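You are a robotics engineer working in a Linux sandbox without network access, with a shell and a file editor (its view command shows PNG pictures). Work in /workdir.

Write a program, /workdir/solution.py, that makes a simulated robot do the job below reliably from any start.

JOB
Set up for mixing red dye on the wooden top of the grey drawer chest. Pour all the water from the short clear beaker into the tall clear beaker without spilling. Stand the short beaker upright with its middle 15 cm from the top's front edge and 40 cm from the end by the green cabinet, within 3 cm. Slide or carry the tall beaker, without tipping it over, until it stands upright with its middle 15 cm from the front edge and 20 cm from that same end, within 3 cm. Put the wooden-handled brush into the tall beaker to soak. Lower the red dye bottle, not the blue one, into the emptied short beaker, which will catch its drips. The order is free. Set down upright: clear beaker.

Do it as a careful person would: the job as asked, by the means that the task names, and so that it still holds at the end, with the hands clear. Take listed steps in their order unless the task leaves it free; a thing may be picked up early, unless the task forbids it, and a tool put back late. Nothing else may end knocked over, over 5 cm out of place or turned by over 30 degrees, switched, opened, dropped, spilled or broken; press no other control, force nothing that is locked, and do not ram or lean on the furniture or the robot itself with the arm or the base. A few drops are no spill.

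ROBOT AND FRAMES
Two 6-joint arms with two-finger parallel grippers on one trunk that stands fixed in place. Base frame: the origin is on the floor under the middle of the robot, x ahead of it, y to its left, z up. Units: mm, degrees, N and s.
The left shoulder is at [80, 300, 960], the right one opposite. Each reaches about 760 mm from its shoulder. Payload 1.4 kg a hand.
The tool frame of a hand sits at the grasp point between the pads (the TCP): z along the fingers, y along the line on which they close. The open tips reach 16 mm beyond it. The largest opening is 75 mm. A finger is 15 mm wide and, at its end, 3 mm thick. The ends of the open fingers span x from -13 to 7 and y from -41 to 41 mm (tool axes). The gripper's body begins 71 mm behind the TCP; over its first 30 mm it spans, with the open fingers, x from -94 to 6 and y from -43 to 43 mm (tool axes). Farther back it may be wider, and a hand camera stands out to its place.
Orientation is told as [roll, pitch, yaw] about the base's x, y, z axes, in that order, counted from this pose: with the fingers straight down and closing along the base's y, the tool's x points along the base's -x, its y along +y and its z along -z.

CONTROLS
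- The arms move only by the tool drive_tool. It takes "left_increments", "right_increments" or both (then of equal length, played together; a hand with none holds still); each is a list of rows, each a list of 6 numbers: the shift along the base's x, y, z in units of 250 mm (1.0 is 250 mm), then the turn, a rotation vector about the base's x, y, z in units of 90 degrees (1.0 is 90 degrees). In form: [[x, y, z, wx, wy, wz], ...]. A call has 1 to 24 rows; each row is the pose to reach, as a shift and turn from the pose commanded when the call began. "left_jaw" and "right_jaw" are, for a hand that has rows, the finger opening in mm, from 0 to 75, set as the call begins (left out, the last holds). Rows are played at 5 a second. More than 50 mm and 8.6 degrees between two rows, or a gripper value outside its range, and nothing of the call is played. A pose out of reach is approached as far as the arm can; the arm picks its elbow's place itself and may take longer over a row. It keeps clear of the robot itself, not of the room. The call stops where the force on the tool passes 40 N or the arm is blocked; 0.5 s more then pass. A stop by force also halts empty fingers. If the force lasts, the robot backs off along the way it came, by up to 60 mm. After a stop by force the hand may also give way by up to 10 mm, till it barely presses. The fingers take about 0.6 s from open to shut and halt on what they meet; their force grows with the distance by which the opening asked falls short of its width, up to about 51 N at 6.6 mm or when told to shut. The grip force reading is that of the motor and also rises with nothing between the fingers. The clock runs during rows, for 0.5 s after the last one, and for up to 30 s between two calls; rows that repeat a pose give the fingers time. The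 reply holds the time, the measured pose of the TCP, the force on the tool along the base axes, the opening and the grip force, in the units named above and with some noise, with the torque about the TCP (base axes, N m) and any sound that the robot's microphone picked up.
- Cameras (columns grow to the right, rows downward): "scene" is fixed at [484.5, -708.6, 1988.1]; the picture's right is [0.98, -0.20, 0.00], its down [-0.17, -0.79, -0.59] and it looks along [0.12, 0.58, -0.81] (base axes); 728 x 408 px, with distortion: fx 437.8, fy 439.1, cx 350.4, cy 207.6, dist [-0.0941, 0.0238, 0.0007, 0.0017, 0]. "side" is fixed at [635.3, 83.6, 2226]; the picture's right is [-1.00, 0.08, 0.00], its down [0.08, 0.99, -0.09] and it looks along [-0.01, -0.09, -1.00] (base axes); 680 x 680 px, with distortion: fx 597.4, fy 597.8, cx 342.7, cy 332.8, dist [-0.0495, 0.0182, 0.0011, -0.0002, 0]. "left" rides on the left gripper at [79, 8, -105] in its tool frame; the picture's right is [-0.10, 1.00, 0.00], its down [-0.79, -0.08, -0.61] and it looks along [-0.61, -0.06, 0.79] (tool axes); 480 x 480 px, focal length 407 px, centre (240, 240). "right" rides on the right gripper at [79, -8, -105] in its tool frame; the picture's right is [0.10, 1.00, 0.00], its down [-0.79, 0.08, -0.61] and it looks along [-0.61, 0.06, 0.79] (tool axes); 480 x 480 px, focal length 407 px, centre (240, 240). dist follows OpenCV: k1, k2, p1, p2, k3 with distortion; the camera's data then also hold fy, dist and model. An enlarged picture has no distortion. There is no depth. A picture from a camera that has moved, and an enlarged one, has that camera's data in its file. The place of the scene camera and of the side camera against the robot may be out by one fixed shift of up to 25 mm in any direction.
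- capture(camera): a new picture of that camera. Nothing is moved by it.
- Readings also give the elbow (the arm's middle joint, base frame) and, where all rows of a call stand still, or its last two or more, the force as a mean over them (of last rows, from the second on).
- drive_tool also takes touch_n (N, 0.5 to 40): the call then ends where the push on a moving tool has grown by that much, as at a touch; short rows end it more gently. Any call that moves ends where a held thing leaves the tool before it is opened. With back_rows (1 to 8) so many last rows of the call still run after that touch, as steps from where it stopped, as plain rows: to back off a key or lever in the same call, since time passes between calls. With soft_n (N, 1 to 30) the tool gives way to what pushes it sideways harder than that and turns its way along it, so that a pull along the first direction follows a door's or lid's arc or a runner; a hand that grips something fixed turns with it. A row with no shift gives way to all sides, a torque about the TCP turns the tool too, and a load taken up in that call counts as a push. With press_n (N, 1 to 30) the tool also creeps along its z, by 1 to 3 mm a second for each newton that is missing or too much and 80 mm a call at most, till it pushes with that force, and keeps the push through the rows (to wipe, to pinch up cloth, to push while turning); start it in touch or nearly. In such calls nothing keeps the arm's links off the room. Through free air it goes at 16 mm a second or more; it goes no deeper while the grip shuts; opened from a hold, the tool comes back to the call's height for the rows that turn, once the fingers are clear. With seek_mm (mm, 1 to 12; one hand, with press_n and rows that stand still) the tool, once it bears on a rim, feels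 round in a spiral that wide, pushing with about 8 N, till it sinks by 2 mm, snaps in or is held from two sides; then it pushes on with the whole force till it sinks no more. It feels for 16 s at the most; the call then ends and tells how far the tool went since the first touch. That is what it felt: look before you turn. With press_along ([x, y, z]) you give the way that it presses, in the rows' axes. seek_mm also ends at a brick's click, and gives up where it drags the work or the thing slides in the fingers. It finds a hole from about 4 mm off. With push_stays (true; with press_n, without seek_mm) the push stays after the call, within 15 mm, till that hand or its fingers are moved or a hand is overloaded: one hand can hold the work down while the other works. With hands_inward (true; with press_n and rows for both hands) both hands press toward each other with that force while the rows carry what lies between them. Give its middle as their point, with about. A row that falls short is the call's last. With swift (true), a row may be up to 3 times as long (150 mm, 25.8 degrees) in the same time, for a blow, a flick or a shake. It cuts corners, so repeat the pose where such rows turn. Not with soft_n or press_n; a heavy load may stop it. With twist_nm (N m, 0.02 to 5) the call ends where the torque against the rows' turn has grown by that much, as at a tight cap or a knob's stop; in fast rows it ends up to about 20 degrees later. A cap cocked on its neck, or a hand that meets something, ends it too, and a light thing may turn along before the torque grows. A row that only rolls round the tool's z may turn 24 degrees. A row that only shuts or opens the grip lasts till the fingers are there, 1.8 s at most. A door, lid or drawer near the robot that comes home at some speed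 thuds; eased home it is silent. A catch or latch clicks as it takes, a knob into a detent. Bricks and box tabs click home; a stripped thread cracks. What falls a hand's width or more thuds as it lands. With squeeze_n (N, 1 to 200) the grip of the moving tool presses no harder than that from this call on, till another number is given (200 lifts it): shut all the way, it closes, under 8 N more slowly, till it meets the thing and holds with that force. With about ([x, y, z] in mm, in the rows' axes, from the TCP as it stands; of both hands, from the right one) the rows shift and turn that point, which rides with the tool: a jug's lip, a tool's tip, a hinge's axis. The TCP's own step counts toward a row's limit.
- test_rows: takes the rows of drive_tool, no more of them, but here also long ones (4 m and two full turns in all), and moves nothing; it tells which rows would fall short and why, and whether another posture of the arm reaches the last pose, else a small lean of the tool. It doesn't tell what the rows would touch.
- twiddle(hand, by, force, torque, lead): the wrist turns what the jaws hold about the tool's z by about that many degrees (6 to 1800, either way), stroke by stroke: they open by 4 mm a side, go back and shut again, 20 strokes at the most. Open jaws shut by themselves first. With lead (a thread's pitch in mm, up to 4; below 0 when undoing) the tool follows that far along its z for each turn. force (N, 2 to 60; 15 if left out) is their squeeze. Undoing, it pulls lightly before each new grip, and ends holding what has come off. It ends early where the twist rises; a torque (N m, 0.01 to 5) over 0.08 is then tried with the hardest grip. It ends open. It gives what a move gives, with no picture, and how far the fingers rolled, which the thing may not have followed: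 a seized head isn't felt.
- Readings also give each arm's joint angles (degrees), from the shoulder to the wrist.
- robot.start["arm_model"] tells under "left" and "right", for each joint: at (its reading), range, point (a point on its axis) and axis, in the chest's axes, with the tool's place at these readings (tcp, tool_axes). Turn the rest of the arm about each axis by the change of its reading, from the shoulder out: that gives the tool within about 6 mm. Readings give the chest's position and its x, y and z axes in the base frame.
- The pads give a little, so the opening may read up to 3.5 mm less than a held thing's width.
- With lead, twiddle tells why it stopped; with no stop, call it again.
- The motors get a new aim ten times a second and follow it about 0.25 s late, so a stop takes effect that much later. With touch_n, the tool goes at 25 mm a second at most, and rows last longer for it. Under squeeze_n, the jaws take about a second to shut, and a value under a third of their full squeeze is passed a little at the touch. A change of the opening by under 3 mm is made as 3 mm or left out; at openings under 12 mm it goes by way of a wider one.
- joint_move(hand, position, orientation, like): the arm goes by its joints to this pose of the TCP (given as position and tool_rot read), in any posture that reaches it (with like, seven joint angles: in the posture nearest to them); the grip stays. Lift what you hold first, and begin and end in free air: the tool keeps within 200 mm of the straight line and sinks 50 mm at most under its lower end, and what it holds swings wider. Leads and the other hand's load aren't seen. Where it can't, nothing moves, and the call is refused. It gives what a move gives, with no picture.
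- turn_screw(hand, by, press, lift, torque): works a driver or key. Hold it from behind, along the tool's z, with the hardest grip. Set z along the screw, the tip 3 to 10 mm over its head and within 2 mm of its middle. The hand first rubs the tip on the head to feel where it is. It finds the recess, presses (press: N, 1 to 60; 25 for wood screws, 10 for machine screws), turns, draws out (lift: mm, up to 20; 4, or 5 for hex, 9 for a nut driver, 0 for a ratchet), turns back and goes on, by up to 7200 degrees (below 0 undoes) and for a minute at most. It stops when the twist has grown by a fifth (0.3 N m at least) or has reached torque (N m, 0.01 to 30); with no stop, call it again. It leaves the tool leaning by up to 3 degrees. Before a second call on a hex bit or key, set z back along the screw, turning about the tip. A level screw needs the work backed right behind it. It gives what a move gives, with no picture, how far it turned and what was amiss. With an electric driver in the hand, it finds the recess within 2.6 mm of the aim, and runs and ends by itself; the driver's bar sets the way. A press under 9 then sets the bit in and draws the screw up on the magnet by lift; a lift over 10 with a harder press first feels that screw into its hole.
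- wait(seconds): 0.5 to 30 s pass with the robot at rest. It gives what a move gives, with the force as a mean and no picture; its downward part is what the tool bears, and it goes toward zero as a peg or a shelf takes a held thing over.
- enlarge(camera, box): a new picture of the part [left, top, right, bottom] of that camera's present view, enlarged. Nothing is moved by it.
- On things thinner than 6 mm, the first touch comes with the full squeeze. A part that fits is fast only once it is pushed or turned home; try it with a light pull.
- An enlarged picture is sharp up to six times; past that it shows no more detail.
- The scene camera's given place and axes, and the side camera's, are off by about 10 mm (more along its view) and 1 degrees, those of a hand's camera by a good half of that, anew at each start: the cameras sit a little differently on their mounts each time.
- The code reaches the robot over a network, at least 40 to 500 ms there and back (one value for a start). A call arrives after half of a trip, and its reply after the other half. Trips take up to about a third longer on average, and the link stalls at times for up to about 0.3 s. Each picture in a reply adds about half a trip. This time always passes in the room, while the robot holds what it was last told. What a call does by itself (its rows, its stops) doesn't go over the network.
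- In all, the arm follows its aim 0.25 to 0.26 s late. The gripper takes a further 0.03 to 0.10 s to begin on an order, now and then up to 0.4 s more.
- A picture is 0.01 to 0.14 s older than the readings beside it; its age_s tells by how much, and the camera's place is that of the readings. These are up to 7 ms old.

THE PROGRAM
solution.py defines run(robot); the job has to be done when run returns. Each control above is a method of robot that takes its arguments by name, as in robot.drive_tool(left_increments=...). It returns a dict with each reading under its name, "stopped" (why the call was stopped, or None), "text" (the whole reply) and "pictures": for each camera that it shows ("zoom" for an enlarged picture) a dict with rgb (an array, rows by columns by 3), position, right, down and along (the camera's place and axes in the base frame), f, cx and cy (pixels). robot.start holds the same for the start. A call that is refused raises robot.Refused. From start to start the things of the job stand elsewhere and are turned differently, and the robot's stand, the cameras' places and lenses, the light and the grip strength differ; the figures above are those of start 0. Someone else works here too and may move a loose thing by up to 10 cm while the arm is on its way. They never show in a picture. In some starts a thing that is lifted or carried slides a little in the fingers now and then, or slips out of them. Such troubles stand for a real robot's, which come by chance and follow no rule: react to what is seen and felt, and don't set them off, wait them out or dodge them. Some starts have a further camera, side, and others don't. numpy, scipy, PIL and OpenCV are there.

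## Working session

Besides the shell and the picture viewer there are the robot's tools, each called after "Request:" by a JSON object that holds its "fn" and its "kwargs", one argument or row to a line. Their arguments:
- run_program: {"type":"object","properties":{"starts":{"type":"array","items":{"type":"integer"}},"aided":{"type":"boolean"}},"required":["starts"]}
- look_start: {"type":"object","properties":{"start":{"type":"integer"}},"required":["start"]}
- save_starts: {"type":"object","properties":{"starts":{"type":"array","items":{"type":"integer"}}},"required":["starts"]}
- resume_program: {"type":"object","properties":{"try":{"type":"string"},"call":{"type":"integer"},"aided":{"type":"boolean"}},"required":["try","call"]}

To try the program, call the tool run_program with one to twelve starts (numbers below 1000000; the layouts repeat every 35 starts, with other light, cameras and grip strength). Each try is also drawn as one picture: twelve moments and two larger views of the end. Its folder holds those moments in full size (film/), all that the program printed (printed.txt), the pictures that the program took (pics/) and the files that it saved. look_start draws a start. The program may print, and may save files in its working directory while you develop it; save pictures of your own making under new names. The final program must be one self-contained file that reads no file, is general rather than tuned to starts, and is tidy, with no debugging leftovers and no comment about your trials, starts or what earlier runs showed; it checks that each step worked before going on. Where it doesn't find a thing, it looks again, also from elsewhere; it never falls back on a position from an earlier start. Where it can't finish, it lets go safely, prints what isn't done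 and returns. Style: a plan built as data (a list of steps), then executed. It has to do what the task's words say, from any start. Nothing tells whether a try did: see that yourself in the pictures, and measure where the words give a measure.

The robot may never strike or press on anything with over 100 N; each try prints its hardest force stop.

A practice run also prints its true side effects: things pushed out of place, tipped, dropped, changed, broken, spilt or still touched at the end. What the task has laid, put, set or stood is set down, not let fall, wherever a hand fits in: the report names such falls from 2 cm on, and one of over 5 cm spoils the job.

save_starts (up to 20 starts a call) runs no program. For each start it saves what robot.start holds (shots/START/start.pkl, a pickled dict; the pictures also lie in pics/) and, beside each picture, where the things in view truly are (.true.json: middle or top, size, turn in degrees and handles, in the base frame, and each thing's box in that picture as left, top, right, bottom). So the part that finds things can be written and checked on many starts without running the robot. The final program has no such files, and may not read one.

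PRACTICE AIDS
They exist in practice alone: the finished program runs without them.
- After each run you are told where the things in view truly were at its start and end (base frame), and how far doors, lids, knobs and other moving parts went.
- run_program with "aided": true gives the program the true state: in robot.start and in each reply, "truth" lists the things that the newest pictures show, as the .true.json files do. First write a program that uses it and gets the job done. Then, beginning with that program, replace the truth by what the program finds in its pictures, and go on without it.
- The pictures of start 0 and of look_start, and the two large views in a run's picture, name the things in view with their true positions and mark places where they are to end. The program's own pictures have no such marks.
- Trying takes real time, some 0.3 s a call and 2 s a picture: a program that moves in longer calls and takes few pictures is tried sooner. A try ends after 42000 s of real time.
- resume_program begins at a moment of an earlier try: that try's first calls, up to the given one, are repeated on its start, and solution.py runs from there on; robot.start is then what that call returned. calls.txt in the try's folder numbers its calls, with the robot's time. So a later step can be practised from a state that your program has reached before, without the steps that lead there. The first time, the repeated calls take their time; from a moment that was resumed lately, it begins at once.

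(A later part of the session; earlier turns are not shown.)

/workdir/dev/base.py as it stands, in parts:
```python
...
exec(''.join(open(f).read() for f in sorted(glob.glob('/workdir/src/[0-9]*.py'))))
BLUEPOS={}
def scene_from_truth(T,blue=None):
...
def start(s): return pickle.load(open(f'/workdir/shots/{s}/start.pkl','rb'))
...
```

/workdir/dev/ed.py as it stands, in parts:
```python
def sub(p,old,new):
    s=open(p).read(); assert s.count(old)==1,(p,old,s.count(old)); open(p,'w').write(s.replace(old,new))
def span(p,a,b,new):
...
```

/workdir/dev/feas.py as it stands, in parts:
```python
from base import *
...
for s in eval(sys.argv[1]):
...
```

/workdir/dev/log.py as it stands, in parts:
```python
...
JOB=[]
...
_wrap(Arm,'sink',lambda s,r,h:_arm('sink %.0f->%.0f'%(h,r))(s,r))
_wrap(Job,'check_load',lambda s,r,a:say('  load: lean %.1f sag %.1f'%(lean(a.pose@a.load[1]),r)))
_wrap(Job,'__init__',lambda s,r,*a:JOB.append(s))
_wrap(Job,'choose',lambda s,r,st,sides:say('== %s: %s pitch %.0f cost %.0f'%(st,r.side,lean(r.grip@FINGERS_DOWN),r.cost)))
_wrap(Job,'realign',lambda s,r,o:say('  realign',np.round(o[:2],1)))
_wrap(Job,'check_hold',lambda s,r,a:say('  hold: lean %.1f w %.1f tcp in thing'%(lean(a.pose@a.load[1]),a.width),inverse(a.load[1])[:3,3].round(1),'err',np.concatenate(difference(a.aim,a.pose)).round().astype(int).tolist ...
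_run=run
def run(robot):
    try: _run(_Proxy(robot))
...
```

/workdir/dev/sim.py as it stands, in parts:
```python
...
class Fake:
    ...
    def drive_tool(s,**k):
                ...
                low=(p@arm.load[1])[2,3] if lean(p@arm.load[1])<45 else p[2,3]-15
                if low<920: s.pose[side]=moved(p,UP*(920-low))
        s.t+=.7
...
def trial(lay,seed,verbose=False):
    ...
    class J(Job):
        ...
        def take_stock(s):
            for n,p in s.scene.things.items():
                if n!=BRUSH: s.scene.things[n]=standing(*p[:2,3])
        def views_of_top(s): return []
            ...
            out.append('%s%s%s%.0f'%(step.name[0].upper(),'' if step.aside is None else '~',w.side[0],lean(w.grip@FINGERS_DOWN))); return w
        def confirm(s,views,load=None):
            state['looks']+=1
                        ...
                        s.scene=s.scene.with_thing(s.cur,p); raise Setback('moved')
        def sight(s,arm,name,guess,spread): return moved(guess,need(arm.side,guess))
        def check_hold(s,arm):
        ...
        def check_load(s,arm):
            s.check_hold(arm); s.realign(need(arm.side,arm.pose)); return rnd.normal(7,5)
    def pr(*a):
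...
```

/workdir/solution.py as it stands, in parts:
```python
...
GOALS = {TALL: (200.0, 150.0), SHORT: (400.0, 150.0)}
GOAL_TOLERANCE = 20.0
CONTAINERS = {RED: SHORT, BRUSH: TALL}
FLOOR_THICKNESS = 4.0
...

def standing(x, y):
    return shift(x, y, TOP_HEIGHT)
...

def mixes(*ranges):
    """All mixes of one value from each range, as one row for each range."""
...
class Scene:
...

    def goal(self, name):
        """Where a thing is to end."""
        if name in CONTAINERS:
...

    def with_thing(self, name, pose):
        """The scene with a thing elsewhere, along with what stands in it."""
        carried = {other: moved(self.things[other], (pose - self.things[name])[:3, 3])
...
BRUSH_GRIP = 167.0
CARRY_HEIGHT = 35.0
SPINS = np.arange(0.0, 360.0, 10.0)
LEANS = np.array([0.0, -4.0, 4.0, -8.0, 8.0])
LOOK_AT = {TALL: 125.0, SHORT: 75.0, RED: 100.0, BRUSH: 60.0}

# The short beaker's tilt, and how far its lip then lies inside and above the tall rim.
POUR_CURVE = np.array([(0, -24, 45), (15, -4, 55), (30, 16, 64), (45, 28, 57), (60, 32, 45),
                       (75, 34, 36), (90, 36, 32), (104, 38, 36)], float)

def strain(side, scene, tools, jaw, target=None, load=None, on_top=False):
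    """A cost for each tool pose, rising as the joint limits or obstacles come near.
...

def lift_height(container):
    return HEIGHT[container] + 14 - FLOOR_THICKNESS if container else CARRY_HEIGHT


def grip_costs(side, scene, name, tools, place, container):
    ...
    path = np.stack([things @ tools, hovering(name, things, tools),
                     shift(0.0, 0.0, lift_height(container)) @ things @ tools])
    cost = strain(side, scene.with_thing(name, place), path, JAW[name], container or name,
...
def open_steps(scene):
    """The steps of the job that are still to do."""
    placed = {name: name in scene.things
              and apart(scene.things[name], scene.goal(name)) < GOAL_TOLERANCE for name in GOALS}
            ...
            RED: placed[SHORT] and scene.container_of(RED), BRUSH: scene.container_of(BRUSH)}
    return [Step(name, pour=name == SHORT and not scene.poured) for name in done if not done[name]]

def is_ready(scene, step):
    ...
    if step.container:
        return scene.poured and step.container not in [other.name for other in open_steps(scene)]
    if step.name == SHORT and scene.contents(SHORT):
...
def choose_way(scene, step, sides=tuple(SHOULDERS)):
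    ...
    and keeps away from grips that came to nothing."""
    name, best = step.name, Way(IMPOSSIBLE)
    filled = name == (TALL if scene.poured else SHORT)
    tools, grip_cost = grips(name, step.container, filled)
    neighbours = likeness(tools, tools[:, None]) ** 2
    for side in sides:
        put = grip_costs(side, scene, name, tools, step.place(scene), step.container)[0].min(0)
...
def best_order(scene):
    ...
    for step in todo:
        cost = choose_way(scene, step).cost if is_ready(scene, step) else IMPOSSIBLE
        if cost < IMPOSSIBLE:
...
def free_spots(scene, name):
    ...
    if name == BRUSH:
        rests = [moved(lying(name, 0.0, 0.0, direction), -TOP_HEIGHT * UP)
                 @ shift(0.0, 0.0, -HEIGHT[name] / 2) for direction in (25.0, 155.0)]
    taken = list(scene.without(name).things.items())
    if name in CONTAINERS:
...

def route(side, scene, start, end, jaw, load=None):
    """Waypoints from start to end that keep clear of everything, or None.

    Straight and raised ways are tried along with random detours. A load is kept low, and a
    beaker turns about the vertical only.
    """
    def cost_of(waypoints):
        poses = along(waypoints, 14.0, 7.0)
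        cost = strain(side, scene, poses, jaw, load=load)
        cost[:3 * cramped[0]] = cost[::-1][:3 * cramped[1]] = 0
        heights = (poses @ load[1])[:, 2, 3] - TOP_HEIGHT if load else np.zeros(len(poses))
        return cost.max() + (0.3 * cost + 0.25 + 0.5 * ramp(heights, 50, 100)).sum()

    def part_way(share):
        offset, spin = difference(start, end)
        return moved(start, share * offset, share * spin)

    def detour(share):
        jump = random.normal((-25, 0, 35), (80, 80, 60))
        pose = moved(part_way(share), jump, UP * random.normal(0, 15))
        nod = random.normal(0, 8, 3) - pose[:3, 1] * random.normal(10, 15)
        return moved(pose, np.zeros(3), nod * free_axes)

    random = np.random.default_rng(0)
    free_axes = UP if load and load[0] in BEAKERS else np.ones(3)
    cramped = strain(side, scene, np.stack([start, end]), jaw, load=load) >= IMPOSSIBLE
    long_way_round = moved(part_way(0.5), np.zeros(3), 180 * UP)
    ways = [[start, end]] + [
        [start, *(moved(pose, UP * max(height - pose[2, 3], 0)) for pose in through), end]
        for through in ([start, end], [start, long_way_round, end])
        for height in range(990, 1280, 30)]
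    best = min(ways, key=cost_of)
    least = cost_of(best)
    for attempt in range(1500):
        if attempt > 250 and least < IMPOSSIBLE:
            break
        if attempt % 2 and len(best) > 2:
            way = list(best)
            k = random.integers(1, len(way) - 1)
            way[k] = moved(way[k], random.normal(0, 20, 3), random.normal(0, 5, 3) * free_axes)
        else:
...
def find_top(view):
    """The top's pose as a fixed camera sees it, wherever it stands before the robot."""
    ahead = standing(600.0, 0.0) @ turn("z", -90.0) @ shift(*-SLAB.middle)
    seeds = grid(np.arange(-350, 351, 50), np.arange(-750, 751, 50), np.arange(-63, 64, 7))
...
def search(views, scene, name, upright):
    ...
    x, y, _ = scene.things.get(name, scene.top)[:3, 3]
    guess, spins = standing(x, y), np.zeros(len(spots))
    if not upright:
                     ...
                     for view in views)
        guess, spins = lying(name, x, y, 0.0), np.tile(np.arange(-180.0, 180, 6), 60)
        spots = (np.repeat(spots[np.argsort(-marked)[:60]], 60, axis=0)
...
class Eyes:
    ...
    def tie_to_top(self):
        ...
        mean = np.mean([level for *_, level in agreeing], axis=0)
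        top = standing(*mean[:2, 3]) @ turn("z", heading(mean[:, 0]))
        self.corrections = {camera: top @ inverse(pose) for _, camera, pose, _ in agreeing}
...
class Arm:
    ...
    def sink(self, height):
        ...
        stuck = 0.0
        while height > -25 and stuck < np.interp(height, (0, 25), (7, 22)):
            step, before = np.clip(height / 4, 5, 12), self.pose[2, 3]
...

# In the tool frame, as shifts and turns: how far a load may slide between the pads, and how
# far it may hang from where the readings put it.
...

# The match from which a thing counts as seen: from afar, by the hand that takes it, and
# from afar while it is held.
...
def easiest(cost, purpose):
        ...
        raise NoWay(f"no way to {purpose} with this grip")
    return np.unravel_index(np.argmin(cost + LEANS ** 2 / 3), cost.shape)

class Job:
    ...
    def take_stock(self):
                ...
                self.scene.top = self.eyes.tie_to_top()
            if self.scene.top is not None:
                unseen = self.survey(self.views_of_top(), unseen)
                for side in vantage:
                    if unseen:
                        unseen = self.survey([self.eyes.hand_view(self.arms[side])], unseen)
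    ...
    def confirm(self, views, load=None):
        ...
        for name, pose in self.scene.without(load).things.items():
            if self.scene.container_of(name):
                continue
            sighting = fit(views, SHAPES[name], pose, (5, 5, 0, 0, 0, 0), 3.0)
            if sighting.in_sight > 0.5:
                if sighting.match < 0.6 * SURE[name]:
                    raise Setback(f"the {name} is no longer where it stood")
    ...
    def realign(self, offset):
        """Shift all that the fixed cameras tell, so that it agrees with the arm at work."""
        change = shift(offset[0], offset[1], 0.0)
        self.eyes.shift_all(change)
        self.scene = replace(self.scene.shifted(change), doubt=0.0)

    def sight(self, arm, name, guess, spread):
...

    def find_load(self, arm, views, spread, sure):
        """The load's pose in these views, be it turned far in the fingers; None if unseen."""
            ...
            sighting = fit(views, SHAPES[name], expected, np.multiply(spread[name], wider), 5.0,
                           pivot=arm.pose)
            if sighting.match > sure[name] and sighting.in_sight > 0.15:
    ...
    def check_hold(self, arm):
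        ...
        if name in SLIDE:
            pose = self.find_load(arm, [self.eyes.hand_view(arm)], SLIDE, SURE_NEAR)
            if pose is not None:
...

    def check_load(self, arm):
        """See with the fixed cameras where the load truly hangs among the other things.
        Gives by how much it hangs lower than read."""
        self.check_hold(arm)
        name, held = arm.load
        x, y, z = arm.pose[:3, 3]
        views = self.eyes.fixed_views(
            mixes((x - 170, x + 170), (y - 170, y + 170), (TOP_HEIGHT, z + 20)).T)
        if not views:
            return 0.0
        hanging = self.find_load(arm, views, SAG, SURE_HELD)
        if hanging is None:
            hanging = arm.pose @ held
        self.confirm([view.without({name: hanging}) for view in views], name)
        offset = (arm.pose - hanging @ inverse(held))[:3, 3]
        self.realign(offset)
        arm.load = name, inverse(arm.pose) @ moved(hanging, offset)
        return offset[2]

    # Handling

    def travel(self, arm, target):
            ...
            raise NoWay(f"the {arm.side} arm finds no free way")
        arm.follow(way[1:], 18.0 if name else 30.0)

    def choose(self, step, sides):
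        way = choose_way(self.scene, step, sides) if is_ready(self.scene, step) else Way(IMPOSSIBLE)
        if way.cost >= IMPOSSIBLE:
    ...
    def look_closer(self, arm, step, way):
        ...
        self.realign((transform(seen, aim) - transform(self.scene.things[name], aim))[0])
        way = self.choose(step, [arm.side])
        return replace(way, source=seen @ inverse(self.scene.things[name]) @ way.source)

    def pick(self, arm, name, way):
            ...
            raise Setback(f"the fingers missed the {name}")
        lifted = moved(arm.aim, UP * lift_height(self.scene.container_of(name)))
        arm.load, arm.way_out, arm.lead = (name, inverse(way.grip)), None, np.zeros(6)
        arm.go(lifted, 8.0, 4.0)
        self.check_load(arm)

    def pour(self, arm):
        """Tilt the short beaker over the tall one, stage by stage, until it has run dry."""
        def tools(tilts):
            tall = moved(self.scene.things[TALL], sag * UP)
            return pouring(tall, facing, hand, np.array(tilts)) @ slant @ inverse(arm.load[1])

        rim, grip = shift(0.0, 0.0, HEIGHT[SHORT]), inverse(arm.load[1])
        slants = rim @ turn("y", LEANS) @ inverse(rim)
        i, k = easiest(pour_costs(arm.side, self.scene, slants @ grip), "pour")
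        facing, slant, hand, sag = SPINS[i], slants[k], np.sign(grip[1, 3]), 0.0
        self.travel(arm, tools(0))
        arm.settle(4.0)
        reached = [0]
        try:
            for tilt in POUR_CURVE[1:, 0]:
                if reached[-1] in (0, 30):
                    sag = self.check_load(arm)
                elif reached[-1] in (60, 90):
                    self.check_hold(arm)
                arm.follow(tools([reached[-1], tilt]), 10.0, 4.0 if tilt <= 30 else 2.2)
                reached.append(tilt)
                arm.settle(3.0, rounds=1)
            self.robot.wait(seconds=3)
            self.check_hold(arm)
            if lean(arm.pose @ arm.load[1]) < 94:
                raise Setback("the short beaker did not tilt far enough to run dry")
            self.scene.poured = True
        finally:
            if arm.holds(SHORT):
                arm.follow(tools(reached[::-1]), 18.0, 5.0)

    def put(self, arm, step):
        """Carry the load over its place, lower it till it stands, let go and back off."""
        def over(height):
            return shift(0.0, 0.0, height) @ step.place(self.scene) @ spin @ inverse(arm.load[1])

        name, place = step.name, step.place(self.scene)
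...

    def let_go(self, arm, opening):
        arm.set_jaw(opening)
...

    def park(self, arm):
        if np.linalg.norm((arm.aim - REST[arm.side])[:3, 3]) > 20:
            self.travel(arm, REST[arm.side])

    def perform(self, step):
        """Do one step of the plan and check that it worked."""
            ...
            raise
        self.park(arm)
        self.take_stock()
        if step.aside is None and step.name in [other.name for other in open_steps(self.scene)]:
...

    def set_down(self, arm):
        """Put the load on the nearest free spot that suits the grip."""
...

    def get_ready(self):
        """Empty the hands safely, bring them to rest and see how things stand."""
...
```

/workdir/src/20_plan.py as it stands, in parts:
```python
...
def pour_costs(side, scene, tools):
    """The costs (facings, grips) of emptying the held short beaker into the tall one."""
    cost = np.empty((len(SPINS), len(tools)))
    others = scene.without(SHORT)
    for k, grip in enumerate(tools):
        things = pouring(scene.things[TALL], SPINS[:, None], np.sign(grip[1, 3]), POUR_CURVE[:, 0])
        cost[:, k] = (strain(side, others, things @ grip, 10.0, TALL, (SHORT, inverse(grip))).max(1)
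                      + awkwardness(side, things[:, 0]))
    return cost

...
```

```bash
cd /workdir/dev; cp -r ../src ../src_018; python3 - <<'E'
from ed import *
# geometry
sub(G,"GOAL_TOLERANCE = 20.0\n","GOAL_TOLERANCE, GOAL_TOLERANCE_IN_USE = 19.0, 26.0\n")
span(G,"def standing(x, y):","def mixes(",'''def lying(name, direction):
    """A thing flat on the ground, its axis pointing that way from its foot at the origin."""
    return shift(0.0, 0.0, LYING_AXIS_HEIGHT[name]) @ turn("z", direction) @ turn("y", 90.0)


''')
sub(G,'''    def goal(self, name):
''','''    def spot(self, x, y):
        """An upright pose on the top."""
        return shift(x, y, self.top[2, 3])

    def goal(self, name):
''')
sub(G,'''    def with_thing(self, name, pose):
''','''    def is_filled(self, name):
        return name == (TALL if self.poured else SHORT)

    def is_placed(self, name):
        """Whether a beaker stands at its goal. One in use isn't moved again for a little."""
        in_use = self.is_filled(name) or self.contents(name)
        tolerance = GOAL_TOLERANCE_IN_USE if in_use else GOAL_TOLERANCE
        return name in self.things and apart(self.things[name], self.goal(name)) < tolerance

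    def with_thing(self, name, pose):
''')
# planning
sub(P,"CARRY_HEIGHT = 35.0","CARRY_HEIGHT = {TALL: 15.0, SHORT: 13.0, RED: 18.0, BRUSH: 25.0}")
span(P,"POUR_CURVE = np","def strain",'''POUR_CURVE = np.array([(0, -24, 38), (15, -4, 49), (30, 16, 58), (45, 28, 52), (60, 32, 40),
                       (75, 34, 31), (90, 36, 27), (104, 38, 30)], float)


''')
sub(P,'''def lift_height(container):
    return HEIGHT[container] + 14 - FLOOR_THICKNESS if container else CARRY_HEIGHT
''','''def lift_height(name, container):
    return CARRY_HEIGHT[name] + (HEIGHT[container] - FLOOR_THICKNESS if container else 0)
''')
sub(P,"lift_height(container)) @ things","lift_height(name, container)) @ things")
span(P,"    placed = {name: name in scene.things","    return [Step(name, pour",'''    done = {TALL: scene.is_placed(TALL), SHORT: scene.is_placed(SHORT) and scene.poured,
            RED: scene.is_placed(SHORT) and scene.container_of(RED),
            BRUSH: scene.container_of(BRUSH)}
''')
sub(P,"        return scene.poured and step.container not in [other.name for other in open_steps(scene)]","        return scene.poured and scene.is_placed(step.container)")
sub(P,'''    name, best = step.name, Way(IMPOSSIBLE)
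    filled = name == (TALL if scene.poured else SHORT)
''','''    name, best = step.name, Way(IMPOSSIBLE)
    if not is_ready(scene, step):
        return best
    filled = scene.is_filled(name)
''')
sub(P,"cost = choose_way(scene, step).cost if is_ready(scene, step) else IMPOSSIBLE","cost = choose_way(scene, step).cost")
sub(P,'''        rests = [moved(lying(name, 0.0, 0.0, direction), -TOP_HEIGHT * UP)
                 @ shift(0.0, 0.0, -HEIGHT[name] / 2) for direction in (25.0, 155.0)]
''','''        rests = [lying(name, direction) @ shift(0.0, 0.0, -HEIGHT[name] / 2)
                 for direction in (25.0, 155.0)]
''')
# route
open(R,'w').write('''

def route(side, scene, start, end, jaw, load=None):
    """Waypoints from start to end that keep clear of everything, or None.

    Plain ways are tried along with random detours. A load is carried just above the top
    as far as may be, so that it can't fall far, and a beaker turns about the vertical only.
    """
    def clearance(tools):
        points = transform(tools @ load[1], thing_spheres(load[0])[:, :3])
        return points[..., 2].min(-1) - scene.top[2, 3]

    def strain_at(tools):
        return strain(side, scene, tools, jaw, load=load, on_top=bool(load))

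    def cost_of(waypoints):
        tools = along(waypoints, 14.0, 7.0)
        cost, fall = strain_at(tools), 0.0
        cost[:3 * cramped[0]] = cost[::-1][:3 * cramped[1]] = 0
        if load:
            heights, low = clearance(tools), CARRY_HEIGHT[load[0]]
            cost += IMPOSSIBLE * (heights < min(clearance(start), heights[-1], low) - 3)
            fall = FALL_COST[load[0]] * ramp(heights, low + 3, low + 30)
        return cost.max() + (0.3 * cost + 0.25 + fall).sum() + 0.5 * len(waypoints)

    def part_way(share):
        offset, spin = difference(start, end)
        return moved(start, share * offset, share * spin)

    def at_height(pose, z):
        return moved(pose, UP * (z - pose[2, 3]))

    def varied(pose, offset, spin):
        pose = moved(pose, offset, spin * (UP if load and load[0] in BEAKERS else 1))
        if load and clearance(pose) < 60:
            return moved(pose, UP * (CARRY_HEIGHT[load[0]] - clearance(pose)))
        return pose

    def detour(share):
        pose = part_way(share)
        spin = random.normal(0, (8, 8, 17)) - pose[:3, 1] * random.normal(10, 15)
        return varied(pose, random.normal((-25, 0, 35), (80, 80, 60)), spin)

    random = np.random.default_rng(0)
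    cramped = strain_at(np.stack([start, end])) >= IMPOSSIBLE
    long_way_round = moved(part_way(0.5), np.zeros(3), 180 * UP)
    stepped = [[start, at_height(pose, start[2, 3]), at_height(pose, end[2, 3]), end]
               for pose in map(part_way, np.linspace(0.1, 0.9, 9))]
    raised = [[start, *(at_height(pose, max(z, pose[2, 3])) for pose in through), end]
              for through in ([start, end], [start, long_way_round, end])
              for z in range(990, 1280, 30)]
    best = min([start, end], [start, at_height(start, end[2, 3]), end],
               [start, at_height(end, start[2, 3]), end], *stepped, *raised, key=cost_of)
    least = cost_of(best)
    for attempt in range(1500):
        if attempt > 400 and least < IMPOSSIBLE:
            break
        way = list(best)
        k = random.integers(1, len(way))
        if attempt % 3 == 0:
            way[1:-1] = map(detour, np.sort(random.uniform(0, 1, random.integers(1, 4))))
        elif attempt % 3 == 1 or k == len(way) - 1:
            middle = moved(way[k - 1], *np.multiply(difference(way[k - 1], way[k]), 0.5))
            way.insert(k, varied(middle, random.normal(0, 45, 3), random.normal(0, 8, 3)))
        else:
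            way[k] = varied(way[k], random.normal(0, 20, 3), random.normal(0, 5, 3))
        cost = cost_of(way)
        if cost < least:
            best, least = way, cost
    return best if least < IMPOSSIBLE else None
''')
sub(P,"SPINS = np.arange(0.0, 360.0, 10.0)","FALL_COST = {TALL: 1.5, SHORT: 1.5, RED: 0.8, BRUSH: 0.3}\nSPINS = np.arange(0.0, 360.0, 10.0)")
# views
sub(V,"standing(600.0, 0.0)","shift(600.0, 0.0, TOP_HEIGHT)")
sub(V,"guess, spins = standing(x, y), np.zeros(len(spots))","guess, spins = scene.spot(x, y), np.zeros(len(spots))")
sub(V,"guess, spins = lying(name, x, y, 0.0), np.tile","guess, spins = guess @ lying(name, 0.0), np.tile")
sub(V,"top = standing(*mean[:2, 3]) @","top = shift(*mean[:2, 3], TOP_HEIGHT) @")
# arm
sub(A,"np.interp(height, (0, 25), (7, 22))","np.interp(height, (2, 12), (7, 24))")
# job
span(J,"# In the tool frame, as shifts and turns: how far","# The match from",'''# As shifts and turns: how far a load may slide between the pads (in the tool frame), and
# how far it may hang from where the readings put it (ahead of the hand, aside and up).
SLIDE = {TALL: (7, 1.5, 7, 2.5, 6, 2.5), SHORT: (7, 1.5, 7, 2.5, 6, 2.5),
         RED: (4, 1.5, 4, 1.5, 6, 1.5)}
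SAG = {**dict.fromkeys(SLIDE, (8, 8, 3, 2.5, 3.5, 2.5)), BRUSH: (8, 8, 8, 3, 9, 3)}

# A beaker that the top takes over moves this far ahead, as the wrist springs back.
SPRING_BACK = 5.0

''')
sub(J,'''        change = shift(offset[0], offset[1], 0.0)
        self.eyes.shift_all(change)
        self.scene = replace(self.scene.shifted(change), doubt=0.0)
''','''        self.eyes.shift_all(shift(*offset))
        self.scene = self.scene.shifted(shift(*offset))
''')
sub(J,'''        way = self.choose(step, [arm.side])
        return replace''','''        self.scene.doubt = 0.0
        way = self.choose(step, [arm.side])
        return replace''')
sub(J,'''            if self.scene.top is not None:
                unseen = self.survey(self.views_of_top(), unseen)
''','''            if self.scene.top is not None:
                self.realign(UP * (TOP_HEIGHT - self.scene.top[2, 3]))
                unseen = self.survey(self.views_of_top(), unseen)
''')
sub(J,'''            if self.scene.container_of(name):
                continue
            sighting = fit(views, SHAPES[name], pose, (5, 5, 0, 0, 0, 0), 3.0)
            if sighting.in_sight > 0.5:
''','''            if self.scene.container_of(name) or self.scene.contents(name):
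                continue
            sighting = fit(views, SHAPES[name], pose, (5, 5, 0, 0, 0, 0), 3.0)
            if sighting.in_sight > 0.6:
''')
sub(J,'''    def find_load(self, arm, views, spread, sure):''','''    def find_load(self, arm, views, pivot, spread, sure):''')
sub(J,"pivot=arm.pose)","pivot=pivot)")
sub(J,"[self.eyes.hand_view(arm)], SLIDE, SURE_NEAR)","[self.eyes.hand_view(arm)], arm.pose, SLIDE, SURE_NEAR)")
span(J,"    def check_load(self, arm):","    # Handling",'''    def check_load(self, arm):
        """See with the fixed cameras where the load truly hangs among the other things. Its
        height is better known from the lift, unless it has been turned over since."""
        self.check_hold(arm)
        name, held = arm.load
        x, y, z = arm.pose[:3, 3]
        views = self.eyes.fixed_views(
            mixes((x - 170, x + 170), (y - 170, y + 170), (TOP_HEIGHT, z + 20)).T)
        if not views:
            return
        pivot = shift(x, y, z) @ turn("z", heading(arm.pose[:, 1]) - 90)
        hanging = self.find_load(arm, views, pivot, SAG, SURE_HELD)
        if hanging is None:
            hanging = arm.pose @ held
        self.confirm([view.without({name: hanging}) for view in views], name)
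        offset = (arm.pose - hanging @ inverse(held))[:3, 3]
        self.realign(offset * (1, 1, name == BRUSH))
        arm.load = name, inverse(arm.pose) @ moved(hanging, offset)

''')
sub(J,'''        arm.follow(way[1:], 18.0 if name else 30.0)
''','''        if not name:
            return arm.follow(way[1:])
        for waypoint in way[1:]:
            arm.follow([waypoint], *((12.0, 4.0) if self.scene.is_filled(name) else (18.0, 6.5)))
            arm.settle(4.0)
''')
sub(J,"way = choose_way(self.scene, step, sides) if is_ready(self.scene, step) else Way(IMPOSSIBLE)","way = choose_way(self.scene, step, sides)")
span(J,"        lifted = moved(arm.aim, UP * lift_height","    def let_go",'''        arm.load, arm.way_out, arm.lead = (name, inverse(way.grip)), None, np.zeros(6)
        self.check_hold(arm)
        self.realign(UP * (arm.pose - self.scene.things[name] @ inverse(arm.load[1]))[2, 3])
        arm.go(moved(arm.pose, UP * lift_height(name, self.scene.container_of(name))), 8.0, 3.0)
        self.check_load(arm)

    def pour(self, arm):
        """Tilt the short beaker over the tall one, stage by stage, until it has run dry."""
        def costs():
            return pour_costs(arm.side, self.scene, slants @ inverse(arm.load[1]))

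        def tools(tilts):
            slant = slants[np.argmin(costs()[facing] + LEAN_COSTS)]
            return (pouring(self.scene.things[TALL], SPINS[facing], hand, np.array(tilts))
                    @ slant @ inverse(arm.load[1]))

        rim, hand = shift(0.0, 0.0, HEIGHT[SHORT]), np.sign(inverse(arm.load[1])[1, 3])
        slants = rim @ turn("y", LEANS) @ inverse(rim)
        facing, _ = easiest(costs(), "pour")
        self.travel(arm, tools(0))
        reached = [0]
        try:
            for tilt in POUR_CURVE[1:, 0]:
                if reached[-1] in (0, 30):
                    self.check_load(arm)
                elif reached[-1] in (60, 90):
                    self.check_hold(arm)
                arm.follow(tools([reached[-1], tilt]), 10.0, 4.0 if tilt <= 30 else 2.2)
                reached.append(tilt)
                arm.settle(3.0, rounds=1)
            self.robot.wait(seconds=3)
            self.check_hold(arm)
            if lean(arm.pose @ arm.load[1]) < 94:
                raise Setback("the short beaker did not tilt far enough to run dry")
            self.scene.poured = True
        finally:
            if arm.holds(SHORT):
                arm.follow(tools(reached[::-1]), 18.0, 5.0)

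    def put(self, arm, step):
        """Carry the load over its place, lower it till it stands, let go and back off."""
        def costs():
            return grip_costs(arm.side, self.scene, name, slants @ inverse(arm.load[1]),
                              step.place(self.scene), step.container)

        def over_place():
            cost, poses = costs()
            return (shift(0.0, 0.0, height) @ poses[spin] @ shift(-spring_back, 0.0, 0.0)
                    @ slants[np.argmin(cost[spin] + LEAN_COSTS)] @ inverse(arm.load[1]))

        name, height = step.name, lift_height(step.name, step.container)
        slants = turn("y", LEANS * (lean(step.place(self.scene)) < 45))
        spring_back = SPRING_BACK * (name in BEAKERS)
        spin, _ = easiest(costs()[0], step)
        self.travel(arm, over_place())
        self.check_load(arm)
        arm.go(over_place(), 6.0)
        if arm.sink(height) > 40:
            arm.follow([over_place()], 8.0)
            raise Setback(f"the {name} met the rim of the {step.container}")
        self.scene = self.scene.with_thing(name, step.place(self.scene))
        arm.way_out = hovering(name, arm.pose @ arm.load[1], inverse(arm.load[1]))
        self.let_go(arm, JAW[name])

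''')
sub(J,"cost + LEANS ** 2 / 3), cost.shape)","cost + LEAN_COSTS), cost.shape)")
sub(P,"LEANS = np.array([0.0, -4.0, 4.0, -8.0, 8.0])\n","LEANS = np.array([0.0, -4.0, 4.0, -8.0, 8.0, -12.0, 12.0])\nLEAN_COSTS = LEANS ** 2 / 3\n")
span(J,"    def set_down(self, arm):","def run(robot)",'''    def set_down(self, arm, source):
        """Put the load back, or on the nearest free spot that suits the grip."""
        def cost(step):
            place = step.place(self.scene)
            costs, _ = grip_costs(arm.side, self.scene, name, inverse(held)[None], place, None)
            return apart(place, arm.pose @ held) / 10 + costs.min()

        name, held = arm.load
        spots = [inverse(self.scene.top) @ source, *free_spots(self.scene, name)]
        steps = [step for spot in spots if is_ready(self.scene, step := Step(name, aside=spot))]
        for step in sorted(steps, key=cost)[:8]:
            with suppress(NoWay):
                return self.put(arm, step)
        raise NoWay(f"no way to set the {name} down")

    def get_ready(self):
        """Empty the hands safely, bring them to rest and see how things stand."""
        if self.scene.top is None:
            self.wake()
        for arm in self.arms.values():
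            if arm.way_out is not None:
                self.let_go(arm, max(arm.jaw, 40.0))
            if arm.load:
                self.unload(arm)
            if np.linalg.norm((arm.aim - REST[arm.side])[:3, 3]) > 20:
                self.survey(self.views_of_top(), list(PROFILES))
                self.park(arm)
        self.take_stock()


''')
sub(J,'''    def get_ready(self):''','''    def unload(self, arm):
        """Set the load down or, if it has left the fingers, back away from it."""
        name, hanging = arm.load[0], arm.pose @ arm.load[1]
        if arm.width < HELD_WIDTHS[name][0]:
            attitude = lying(name, heading(hanging[:, 2])) if name == BRUSH else np.eye(4)
            self.scene.things[name], arm.load = self.scene.spot(*hanging[:2, 3]) @ attitude, None
            arm.follow([moved(arm.aim, 15 * UP - 25 * arm.aim[:3, 2])], 12.0)
        else:
            self.survey([view.without({name: hanging}) for view in self.views_of_top()],
                        [other for other in PROFILES if other != name])
            self.set_down(arm)

    def get_ready(self):''')
sub(J,"def set_down(self, arm, source):","def set_down(self, arm):")
sub(J,"inverse(self.scene.top) @ source,","inverse(self.scene.top) @ self.scene.things[name],")
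sub(J,'''    def park(self, arm):
        if np.linalg.norm((arm.aim - REST[arm.side])[:3, 3]) > 20:
            self.travel(arm, REST[arm.side])

''','')
sub(J,'''                self.park(arm)
''','''                self.travel(arm, REST[arm.side])
''')
sub(J,"        self.park(arm)\n","        self.travel(arm, REST[arm.side])\n")
sub('log.py',"say('  load: lean %.1f sag %.1f'%(lean(a.pose@a.load[1]),r))","say('  load: lean %.1f level %.1f'%(lean(a.pose@a.load[1]),s.scene.top[2,3]-920))")
sub('log.py',"np.round(o[:2],1)","np.round(o,1)")
sub('base.py',"BLUEPOS={}","standing=lambda x,y:shift(x,y,920.)")
sub('sim.py',"s.realign(need(arm.side,arm.pose)); return rnd.normal(7,5)","s.realign(need(arm.side,arm.pose))")
sub('sim.py','''            for n,p in s.scene.things.items():
                if n!=BRUSH''','''            s.realign(UP*(920-s.scene.top[2,3]))
            for n,p in s.scene.things.items():
                if n!=BRUSH''')
sub('sim.py',"def sight(s,arm,name,guess,spread): return moved(guess,need(arm.side,guess))","def sight(s,arm,name,guess,spread): return moved(guess,need(arm.side,guess)+UP*2*bias[arm.side][2]*(spread>5))")
sub('sim.py',"if low<920: s.pose[side]=moved(p,UP*(920-low))","if low<JOB.scene.top[2,3]: s.pose[side]=moved(p,UP*(JOB.scene.top[2,3]-low))")
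sub('sim.py',"        def confirm(s,views,load=None):",'''        def travel(s,arm,target):
            if arm.load and arm.load[0]!=BRUSH:
                w=route(arm.side,s.scene.without(arm.load[0]),arm.aim,target,arm.width,arm.load)
                if w:
                    p=along(w,5.,5.)@arm.load[1]; h=p[:,2,3]-s.scene.top[2,3]; d=np.linalg.norm(np.diff(p[:,:2,3],axis=0),axis=1)
                    out.append('(%d:%.0f/%.0f)'%(len(w),d[h[1:]>28].sum(),d.sum()))
            Job.travel(s,arm,target)
        def confirm(s,views,load=None):''')
E
./mk.sh dev; grep -n "standing\|lying(" ../solution.py; export OMP_NUM_THREADS=1 OPENBLAS_NUM_THREADS=1; (bash simall.sh "[0]" > /tmp/simall.txt 2>&1 &); sleep 420; sort -n /tmp/f1.txt /tmp/f2.txt | cut -c1-300
```

```text
141:def lying(name, direction):
575:        rests = [lying(name, direction) @ shift(0.0, 0.0, -HEIGHT[name] / 2)
1014:        guess, spins = guess @ lying(name, 0.0), np.tile(np.arange(-180.0, 180, 6), 60)
1551:            attitude = lying(name, heading(hanging[:, 2])) if name == BRUSH else np.eye(4)
 0/0  14s t214 Tl64 (3:0/387) Sl46 (3:25/98) (3:23/98) Rl60 (5:402/406) Bl90 [All is done.]
 1/0  27s t278 T~r67 (2:0/233) [moved] Tl52 (3:0/284) Sl55 (8:374/535) (4:344/352) Rl65 (7:388/483) Bl85 [All is done.]
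 2/0  33s t250 T~r49 (2:0/247) [moved] Tl37 (2:0/228) Sl46 (3:24/176) (3:17/86) Rl50 (4:116/171) Bl85 [All is done.]
 3/0  48s t269 B~r90 Tr58 (3:0/618) Sr55 (3:31/268) (3:23/110) Rr80 (6:227/372) [moved] Br95 [All is done.]
 4/0  18s t224 Tl61 (3:0/450) Sl49 (4:27/204) (3:25/96) Rl55 (5:137/171) [moved] Bl80 [All is done.]
 5/0  40s t285 B~r105 T~r46 (3:0/221) Tl40 (2:0/175) Sl55 (3:36/146) (3:20/104) Rl75 (4:432/435) Br100 [All is done.]
 6/0  14s t221 Tl58 (7:303/492) Sl46 (3:16/42) (3:20/83) Rl65 (6:330/369) Bl95 [All is done.]
 7/0  52s t319 T~r64 (6:0/571) Sl58 (5:352/477) (7:306/360) Rl75 (3:285/289) Tl43 (2:0/50) [moved] B~r90 [the right arm finds no free way] Br110 [All is done.]
 8/0  46s t287 T~r52 (2:0/238) R~l55 (2:0/259) Tl46 (4:0/402) Sl49 (3:30/104) (3:19/87) Rl65 (5:312/424) [moved] Bl80 [All is done.]
 9/0  35s t262 B~l105 Tl67 (4:0/504) Sl43 (3:27/125) (3:19/92) [moved] Rl70 (5:133/277) Bl100 [All is done.]
10/0  66s t287 T~r46 (2:0/159) [moved] Sl52 (10:328/631) (4:322/355) Rl85 (5:142/324) Tl40 (6:340/430) Bl90 [All is done.]
11/0  46s t269 T~r49 (2:0/151) Tl43 (5:183/459) [moved] Sl49 (6:372/405) (4:316/327) Rl80 (6:224/296) Bl90 [All is done.]
12/0  37s t253 [moved] T~r55 (2:0/140) Tl49 (2:0/292) Sl58 (3:23/145) (3:24/89) Rl70 (4:350/353) Bl85 [All is done.]
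13/0  30s t246 R~l55 (2:0/377) Tl61 (3:0/281) Sl52 (3:26/170) (3:28/89) Rl65 (5:148/156) Bl95 [All is done.]
14/0  27s t284 Tl55 (7:0/468) Sl46 (8:340/659) (6:21/459) Rl60 (5:166/295) [moved] B~l75 Bl100 [All is done.]
15/0  17s t248 Tl40 (7:153/644) Sl46 (7:272/655) (7:160/408) Bl80 Rl75 (6:189/345) [All is done.]
16/0  34s t268 R~l50 (2:0/235) Tl64 (4:0/419) Sl46 (7:276/444) (7:412/459) Rl60 (5:305/436) Bl95 [All is done.]
17/0  30s t214 Tl72 (3:0/530) Sl55 (3:27/204) (3:23/92) Rl60 (3:192/194) Bl95 [All is done.]
18/0  39s t276 T~r55 (4:274/395) [moved] Tl40 (2:0/162) Sl55 (7:357/427) (8:247/480) Rl65 (6:346/384) Br105 [All is done.]
19/0  31s t254 B~r105 Tr52 (4:0/499) Sr55 (3:25/148) (3:29/122) Rr75 (6:232/259) Br90 [All is done.]
20/0  23s t219 Tl74 (5:198/423) [moved] Sl49 (3:35/61) (3:28/107) Rl75 (4:274/278) Bl80 [All is done.]
21/0  16s t211 Tr58 (3:0/369) Sr46 (3:28/77) (3:19/93) Rr70 (5:472/475) Br90 [All is done.]
22/0  67s t262 T~r43 (5:0/311) [moved] Sr52 (4:327/338) (4:351/372) Tl40 (2:0/87) Rl75 (4:300/303) Br80 [All is done.]
```

```bash
cd /workdir/dev; pkill -f sim.py; python3 - <<'E'
from ed import *
sub(R,"fall = FALL_COST[load[0]] * ramp(heights, low + 3, low + 30)","fall = FALL_COST[load[0]] * np.interp(heights - low, (3, 30, 90), (0, 1, 1.5))")
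sub(P,'''    """The costs (facings, grips) of emptying the held short beaker into the tall one."""
    cost = np.empty((len(SPINS), len(tools)))
    others = scene.without(SHORT)
    for k, grip in enumerate(tools):
        things = pouring(scene.things[TALL], SPINS[:, None], np.sign(grip[1, 3]), POUR_CURVE[:, 0])
        cost[:, k] = (strain(side, others, things @ grip, 10.0, TALL, (SHORT, inverse(grip))).max(1)
                      + awkwardness(side, things[:, 0]))
''','''    """The costs (facings, grips) of emptying the held short beaker into the tall one, which
    is best done from the side on which it stood."""
    cost = np.empty((len(SPINS), len(tools)))
    others, tall = scene.without(SHORT), scene.things[TALL]
    near_side = unit((scene.things[SHORT] - tall)[:2, 3])
    for k, grip in enumerate(tools):
        things = pouring(tall, SPINS[:, None], np.sign(grip[1, 3]), POUR_CURVE[:, 0])
        cost[:, k] = (strain(side, others, things @ grip, 10.0, TALL, (SHORT, inverse(grip))).max(1)
                      + awkwardness(side, things[:, 0])
                      + 7 * (1 - unit((things[:, 0] - tall)[:, :2, 3]) @ near_side))
''')
E
./mk.sh dev; export OMP_NUM_THREADS=1 OPENBLAS_NUM_THREADS=1; (python3 feas.py "range(0,35,2)" > /tmp/f1.txt & python3 feas.py "range(1,35,2)" > /tmp/f2.txt; wait); sort -n /tmp/f1.txt /tmp/f2.txt; (bash simall.sh "[0,1]" > /tmp/simall.txt 2>&1 &)
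```

```text
 0   0s | tal l 64°  25 | sho l 43°  19 | red l 60°  12 | bru l 90°  13 
 1   9s | tal[490  90] r 67°  38 | tal l 43°  13 | sho l 52°  23 | red l 65°  13 | bru l 85°  14 
 2  17s | tal[490  90] r 49°  14 | tal l 37°  12 | sho l 46°  16 | red l 50°  15 | bru l 85°  15 
 3  33s | bru[389  50] r 90°  12 | tal r 58°  19 | sho r 55°  28 | red l 75°  14 | bru r 90°  13 
 4   0s | tal l 61°  20 | sho l 46°  18 | red l 55°  13 | bru l 95°  14 
 5  25s | bru[584  50] r 120°  18 | tal[355  90] r 49°  14 | tal l 43°  13 | sho l 55°  26 | red l 75°  14 | bru r 100°  17 
 6   0s | tal l 58°  18 | sho l 46°  18 | red l 65°  15 | bru l 95°  14 
 7  21s | tal[220  90] r 64°  30 | tal l 43°  13 | sho l 55°  31 | red l 70°  21 | bru l 110°  35 
 8  29s | tal[580  90] r 55°  17 | red[85 90] l 55°  12 | tal l 43°  13 | sho l 49°  21 | red l 60°  13 | bru l 100°  17 
 9  21s | bru[389  50] l 105°  17 | tal l 72°  61 | sho l 43°  16 | red l 60°  12 | bru l 105°  20 
10  35s | tal[535  90] r 46°  13 | sho l 52°  22 | red l 85°  20 | tal l 40°  17 | bru l 90°  15 
11  19s | tal[535  90] r 49°  14 | tal l 40°  12 | sho l 43°  16 | red l 75°  15 | bru l 90°  17 
12  10s | tal[445  90] r 67°  34 | tal l 43°  13 | sho l 55°  27 | red l 65°  13 | bru l 85°  12 
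13  14s | red[540  90] l 50°  12 | tal l 55°  17 | sho l 49°  21 | red l 60°  13 | bru l 95°  20 
14   0s | tal l 52°  16 | sho l 49°  19 | red l 60°  13 | bru l 80°  15 
15   0s | tal l 40°  12 | sho l 46°  17 | bru l 80°  12 | red l 70°  13 
16  16s | red[85 90] l 50°  12 | tal l 61°  21 | sho l 46°  19 | red l 60°  13 | bru l 95°  18 
17  13s | tal l 64°  30 | sho l 49°  18 | red l 55°  12 | bru l 95°  28 
18  16s | tal[400  90] r 55°  17 | tal l 40°  12 | sho l 55°  24 | red l 65°  13 | bru r 105°  19 
19  11s | bru[755  50] r 90°  13 | tal r 49°  16 | sho r 52°  24 | red r 70°  13 | bru r 90°  13 
20   4s | tal l 72°  62 | sho l 49°  22 | red l 75°  14 | bru l 75°  17 
21   0s | tal r 58°  18 | sho r 46°  18 | red r 70°  13 | bru r 90°  13 
22  28s | tal[265  90] r 46°  13 | sho r 49°  20 | tal l 40°  18 | red l 75°  15 | bru r 85°  23 
23  22s | tal[625  90] r 46°  13 | red[ 85 155] l 50°  12 | tal l 55°  17 | sho l 49°  19 | red l 65°  13 | bru l 100°  17 
24  17s | tal[220 135] r 61°  24 | sho l 49°  19 | red l 60°  13 | bru l 85°  15 
25  15s | tal r 55°  18 | sho r 58°  36 | red l 70°  13 | bru l 70°  22 
26  23s | tal[670  90] r 55°  17 | tal l 46°  13 | sho l 55°  23 | red l 60°  13 | bru l 110°  31 
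27  26s | tal[265  90] r 55°  18 | sho r 58°  37 | red l 70°  16 | tal l 40°  18 | bru l 80°  14 
28  15s | tal[400  90] r 46°  14 | tal l 37°  12 | sho l 46°  16 | red l 60°  12 | bru r 110°  27 
29  36s | sho[445 135] r 49°  21 | bru[755  50] r 105°  15 | tal r 61°  26 | sho l 49°  21 | red l 70°  15 | bru r 95°  15 
30  26s | tal[535  90] r 46°  14 | sho l 52°  24 | red l 60°  13 | tal l 43°  18 | bru l 100°  18 
31  13s | tal l 64°  32 | sho l 49°  26 | red l 60°  13 | bru l 85°  13 
32   9s | tal[220 135] l 61°  20 | sho l 49°  20 | red l 80°  17 | bru l 100°  17 
33  11s | tal[535  90] r 43°  13 | sho l 49°  22 | red l 65°  13 | tal l 43°  18 | bru l 85°  12 
34  11s | tal[490  90] r 58°  18 | tal l 43°  12 | sho l 46°  19 | red l 65°  13 | bru l 95°  20 
```

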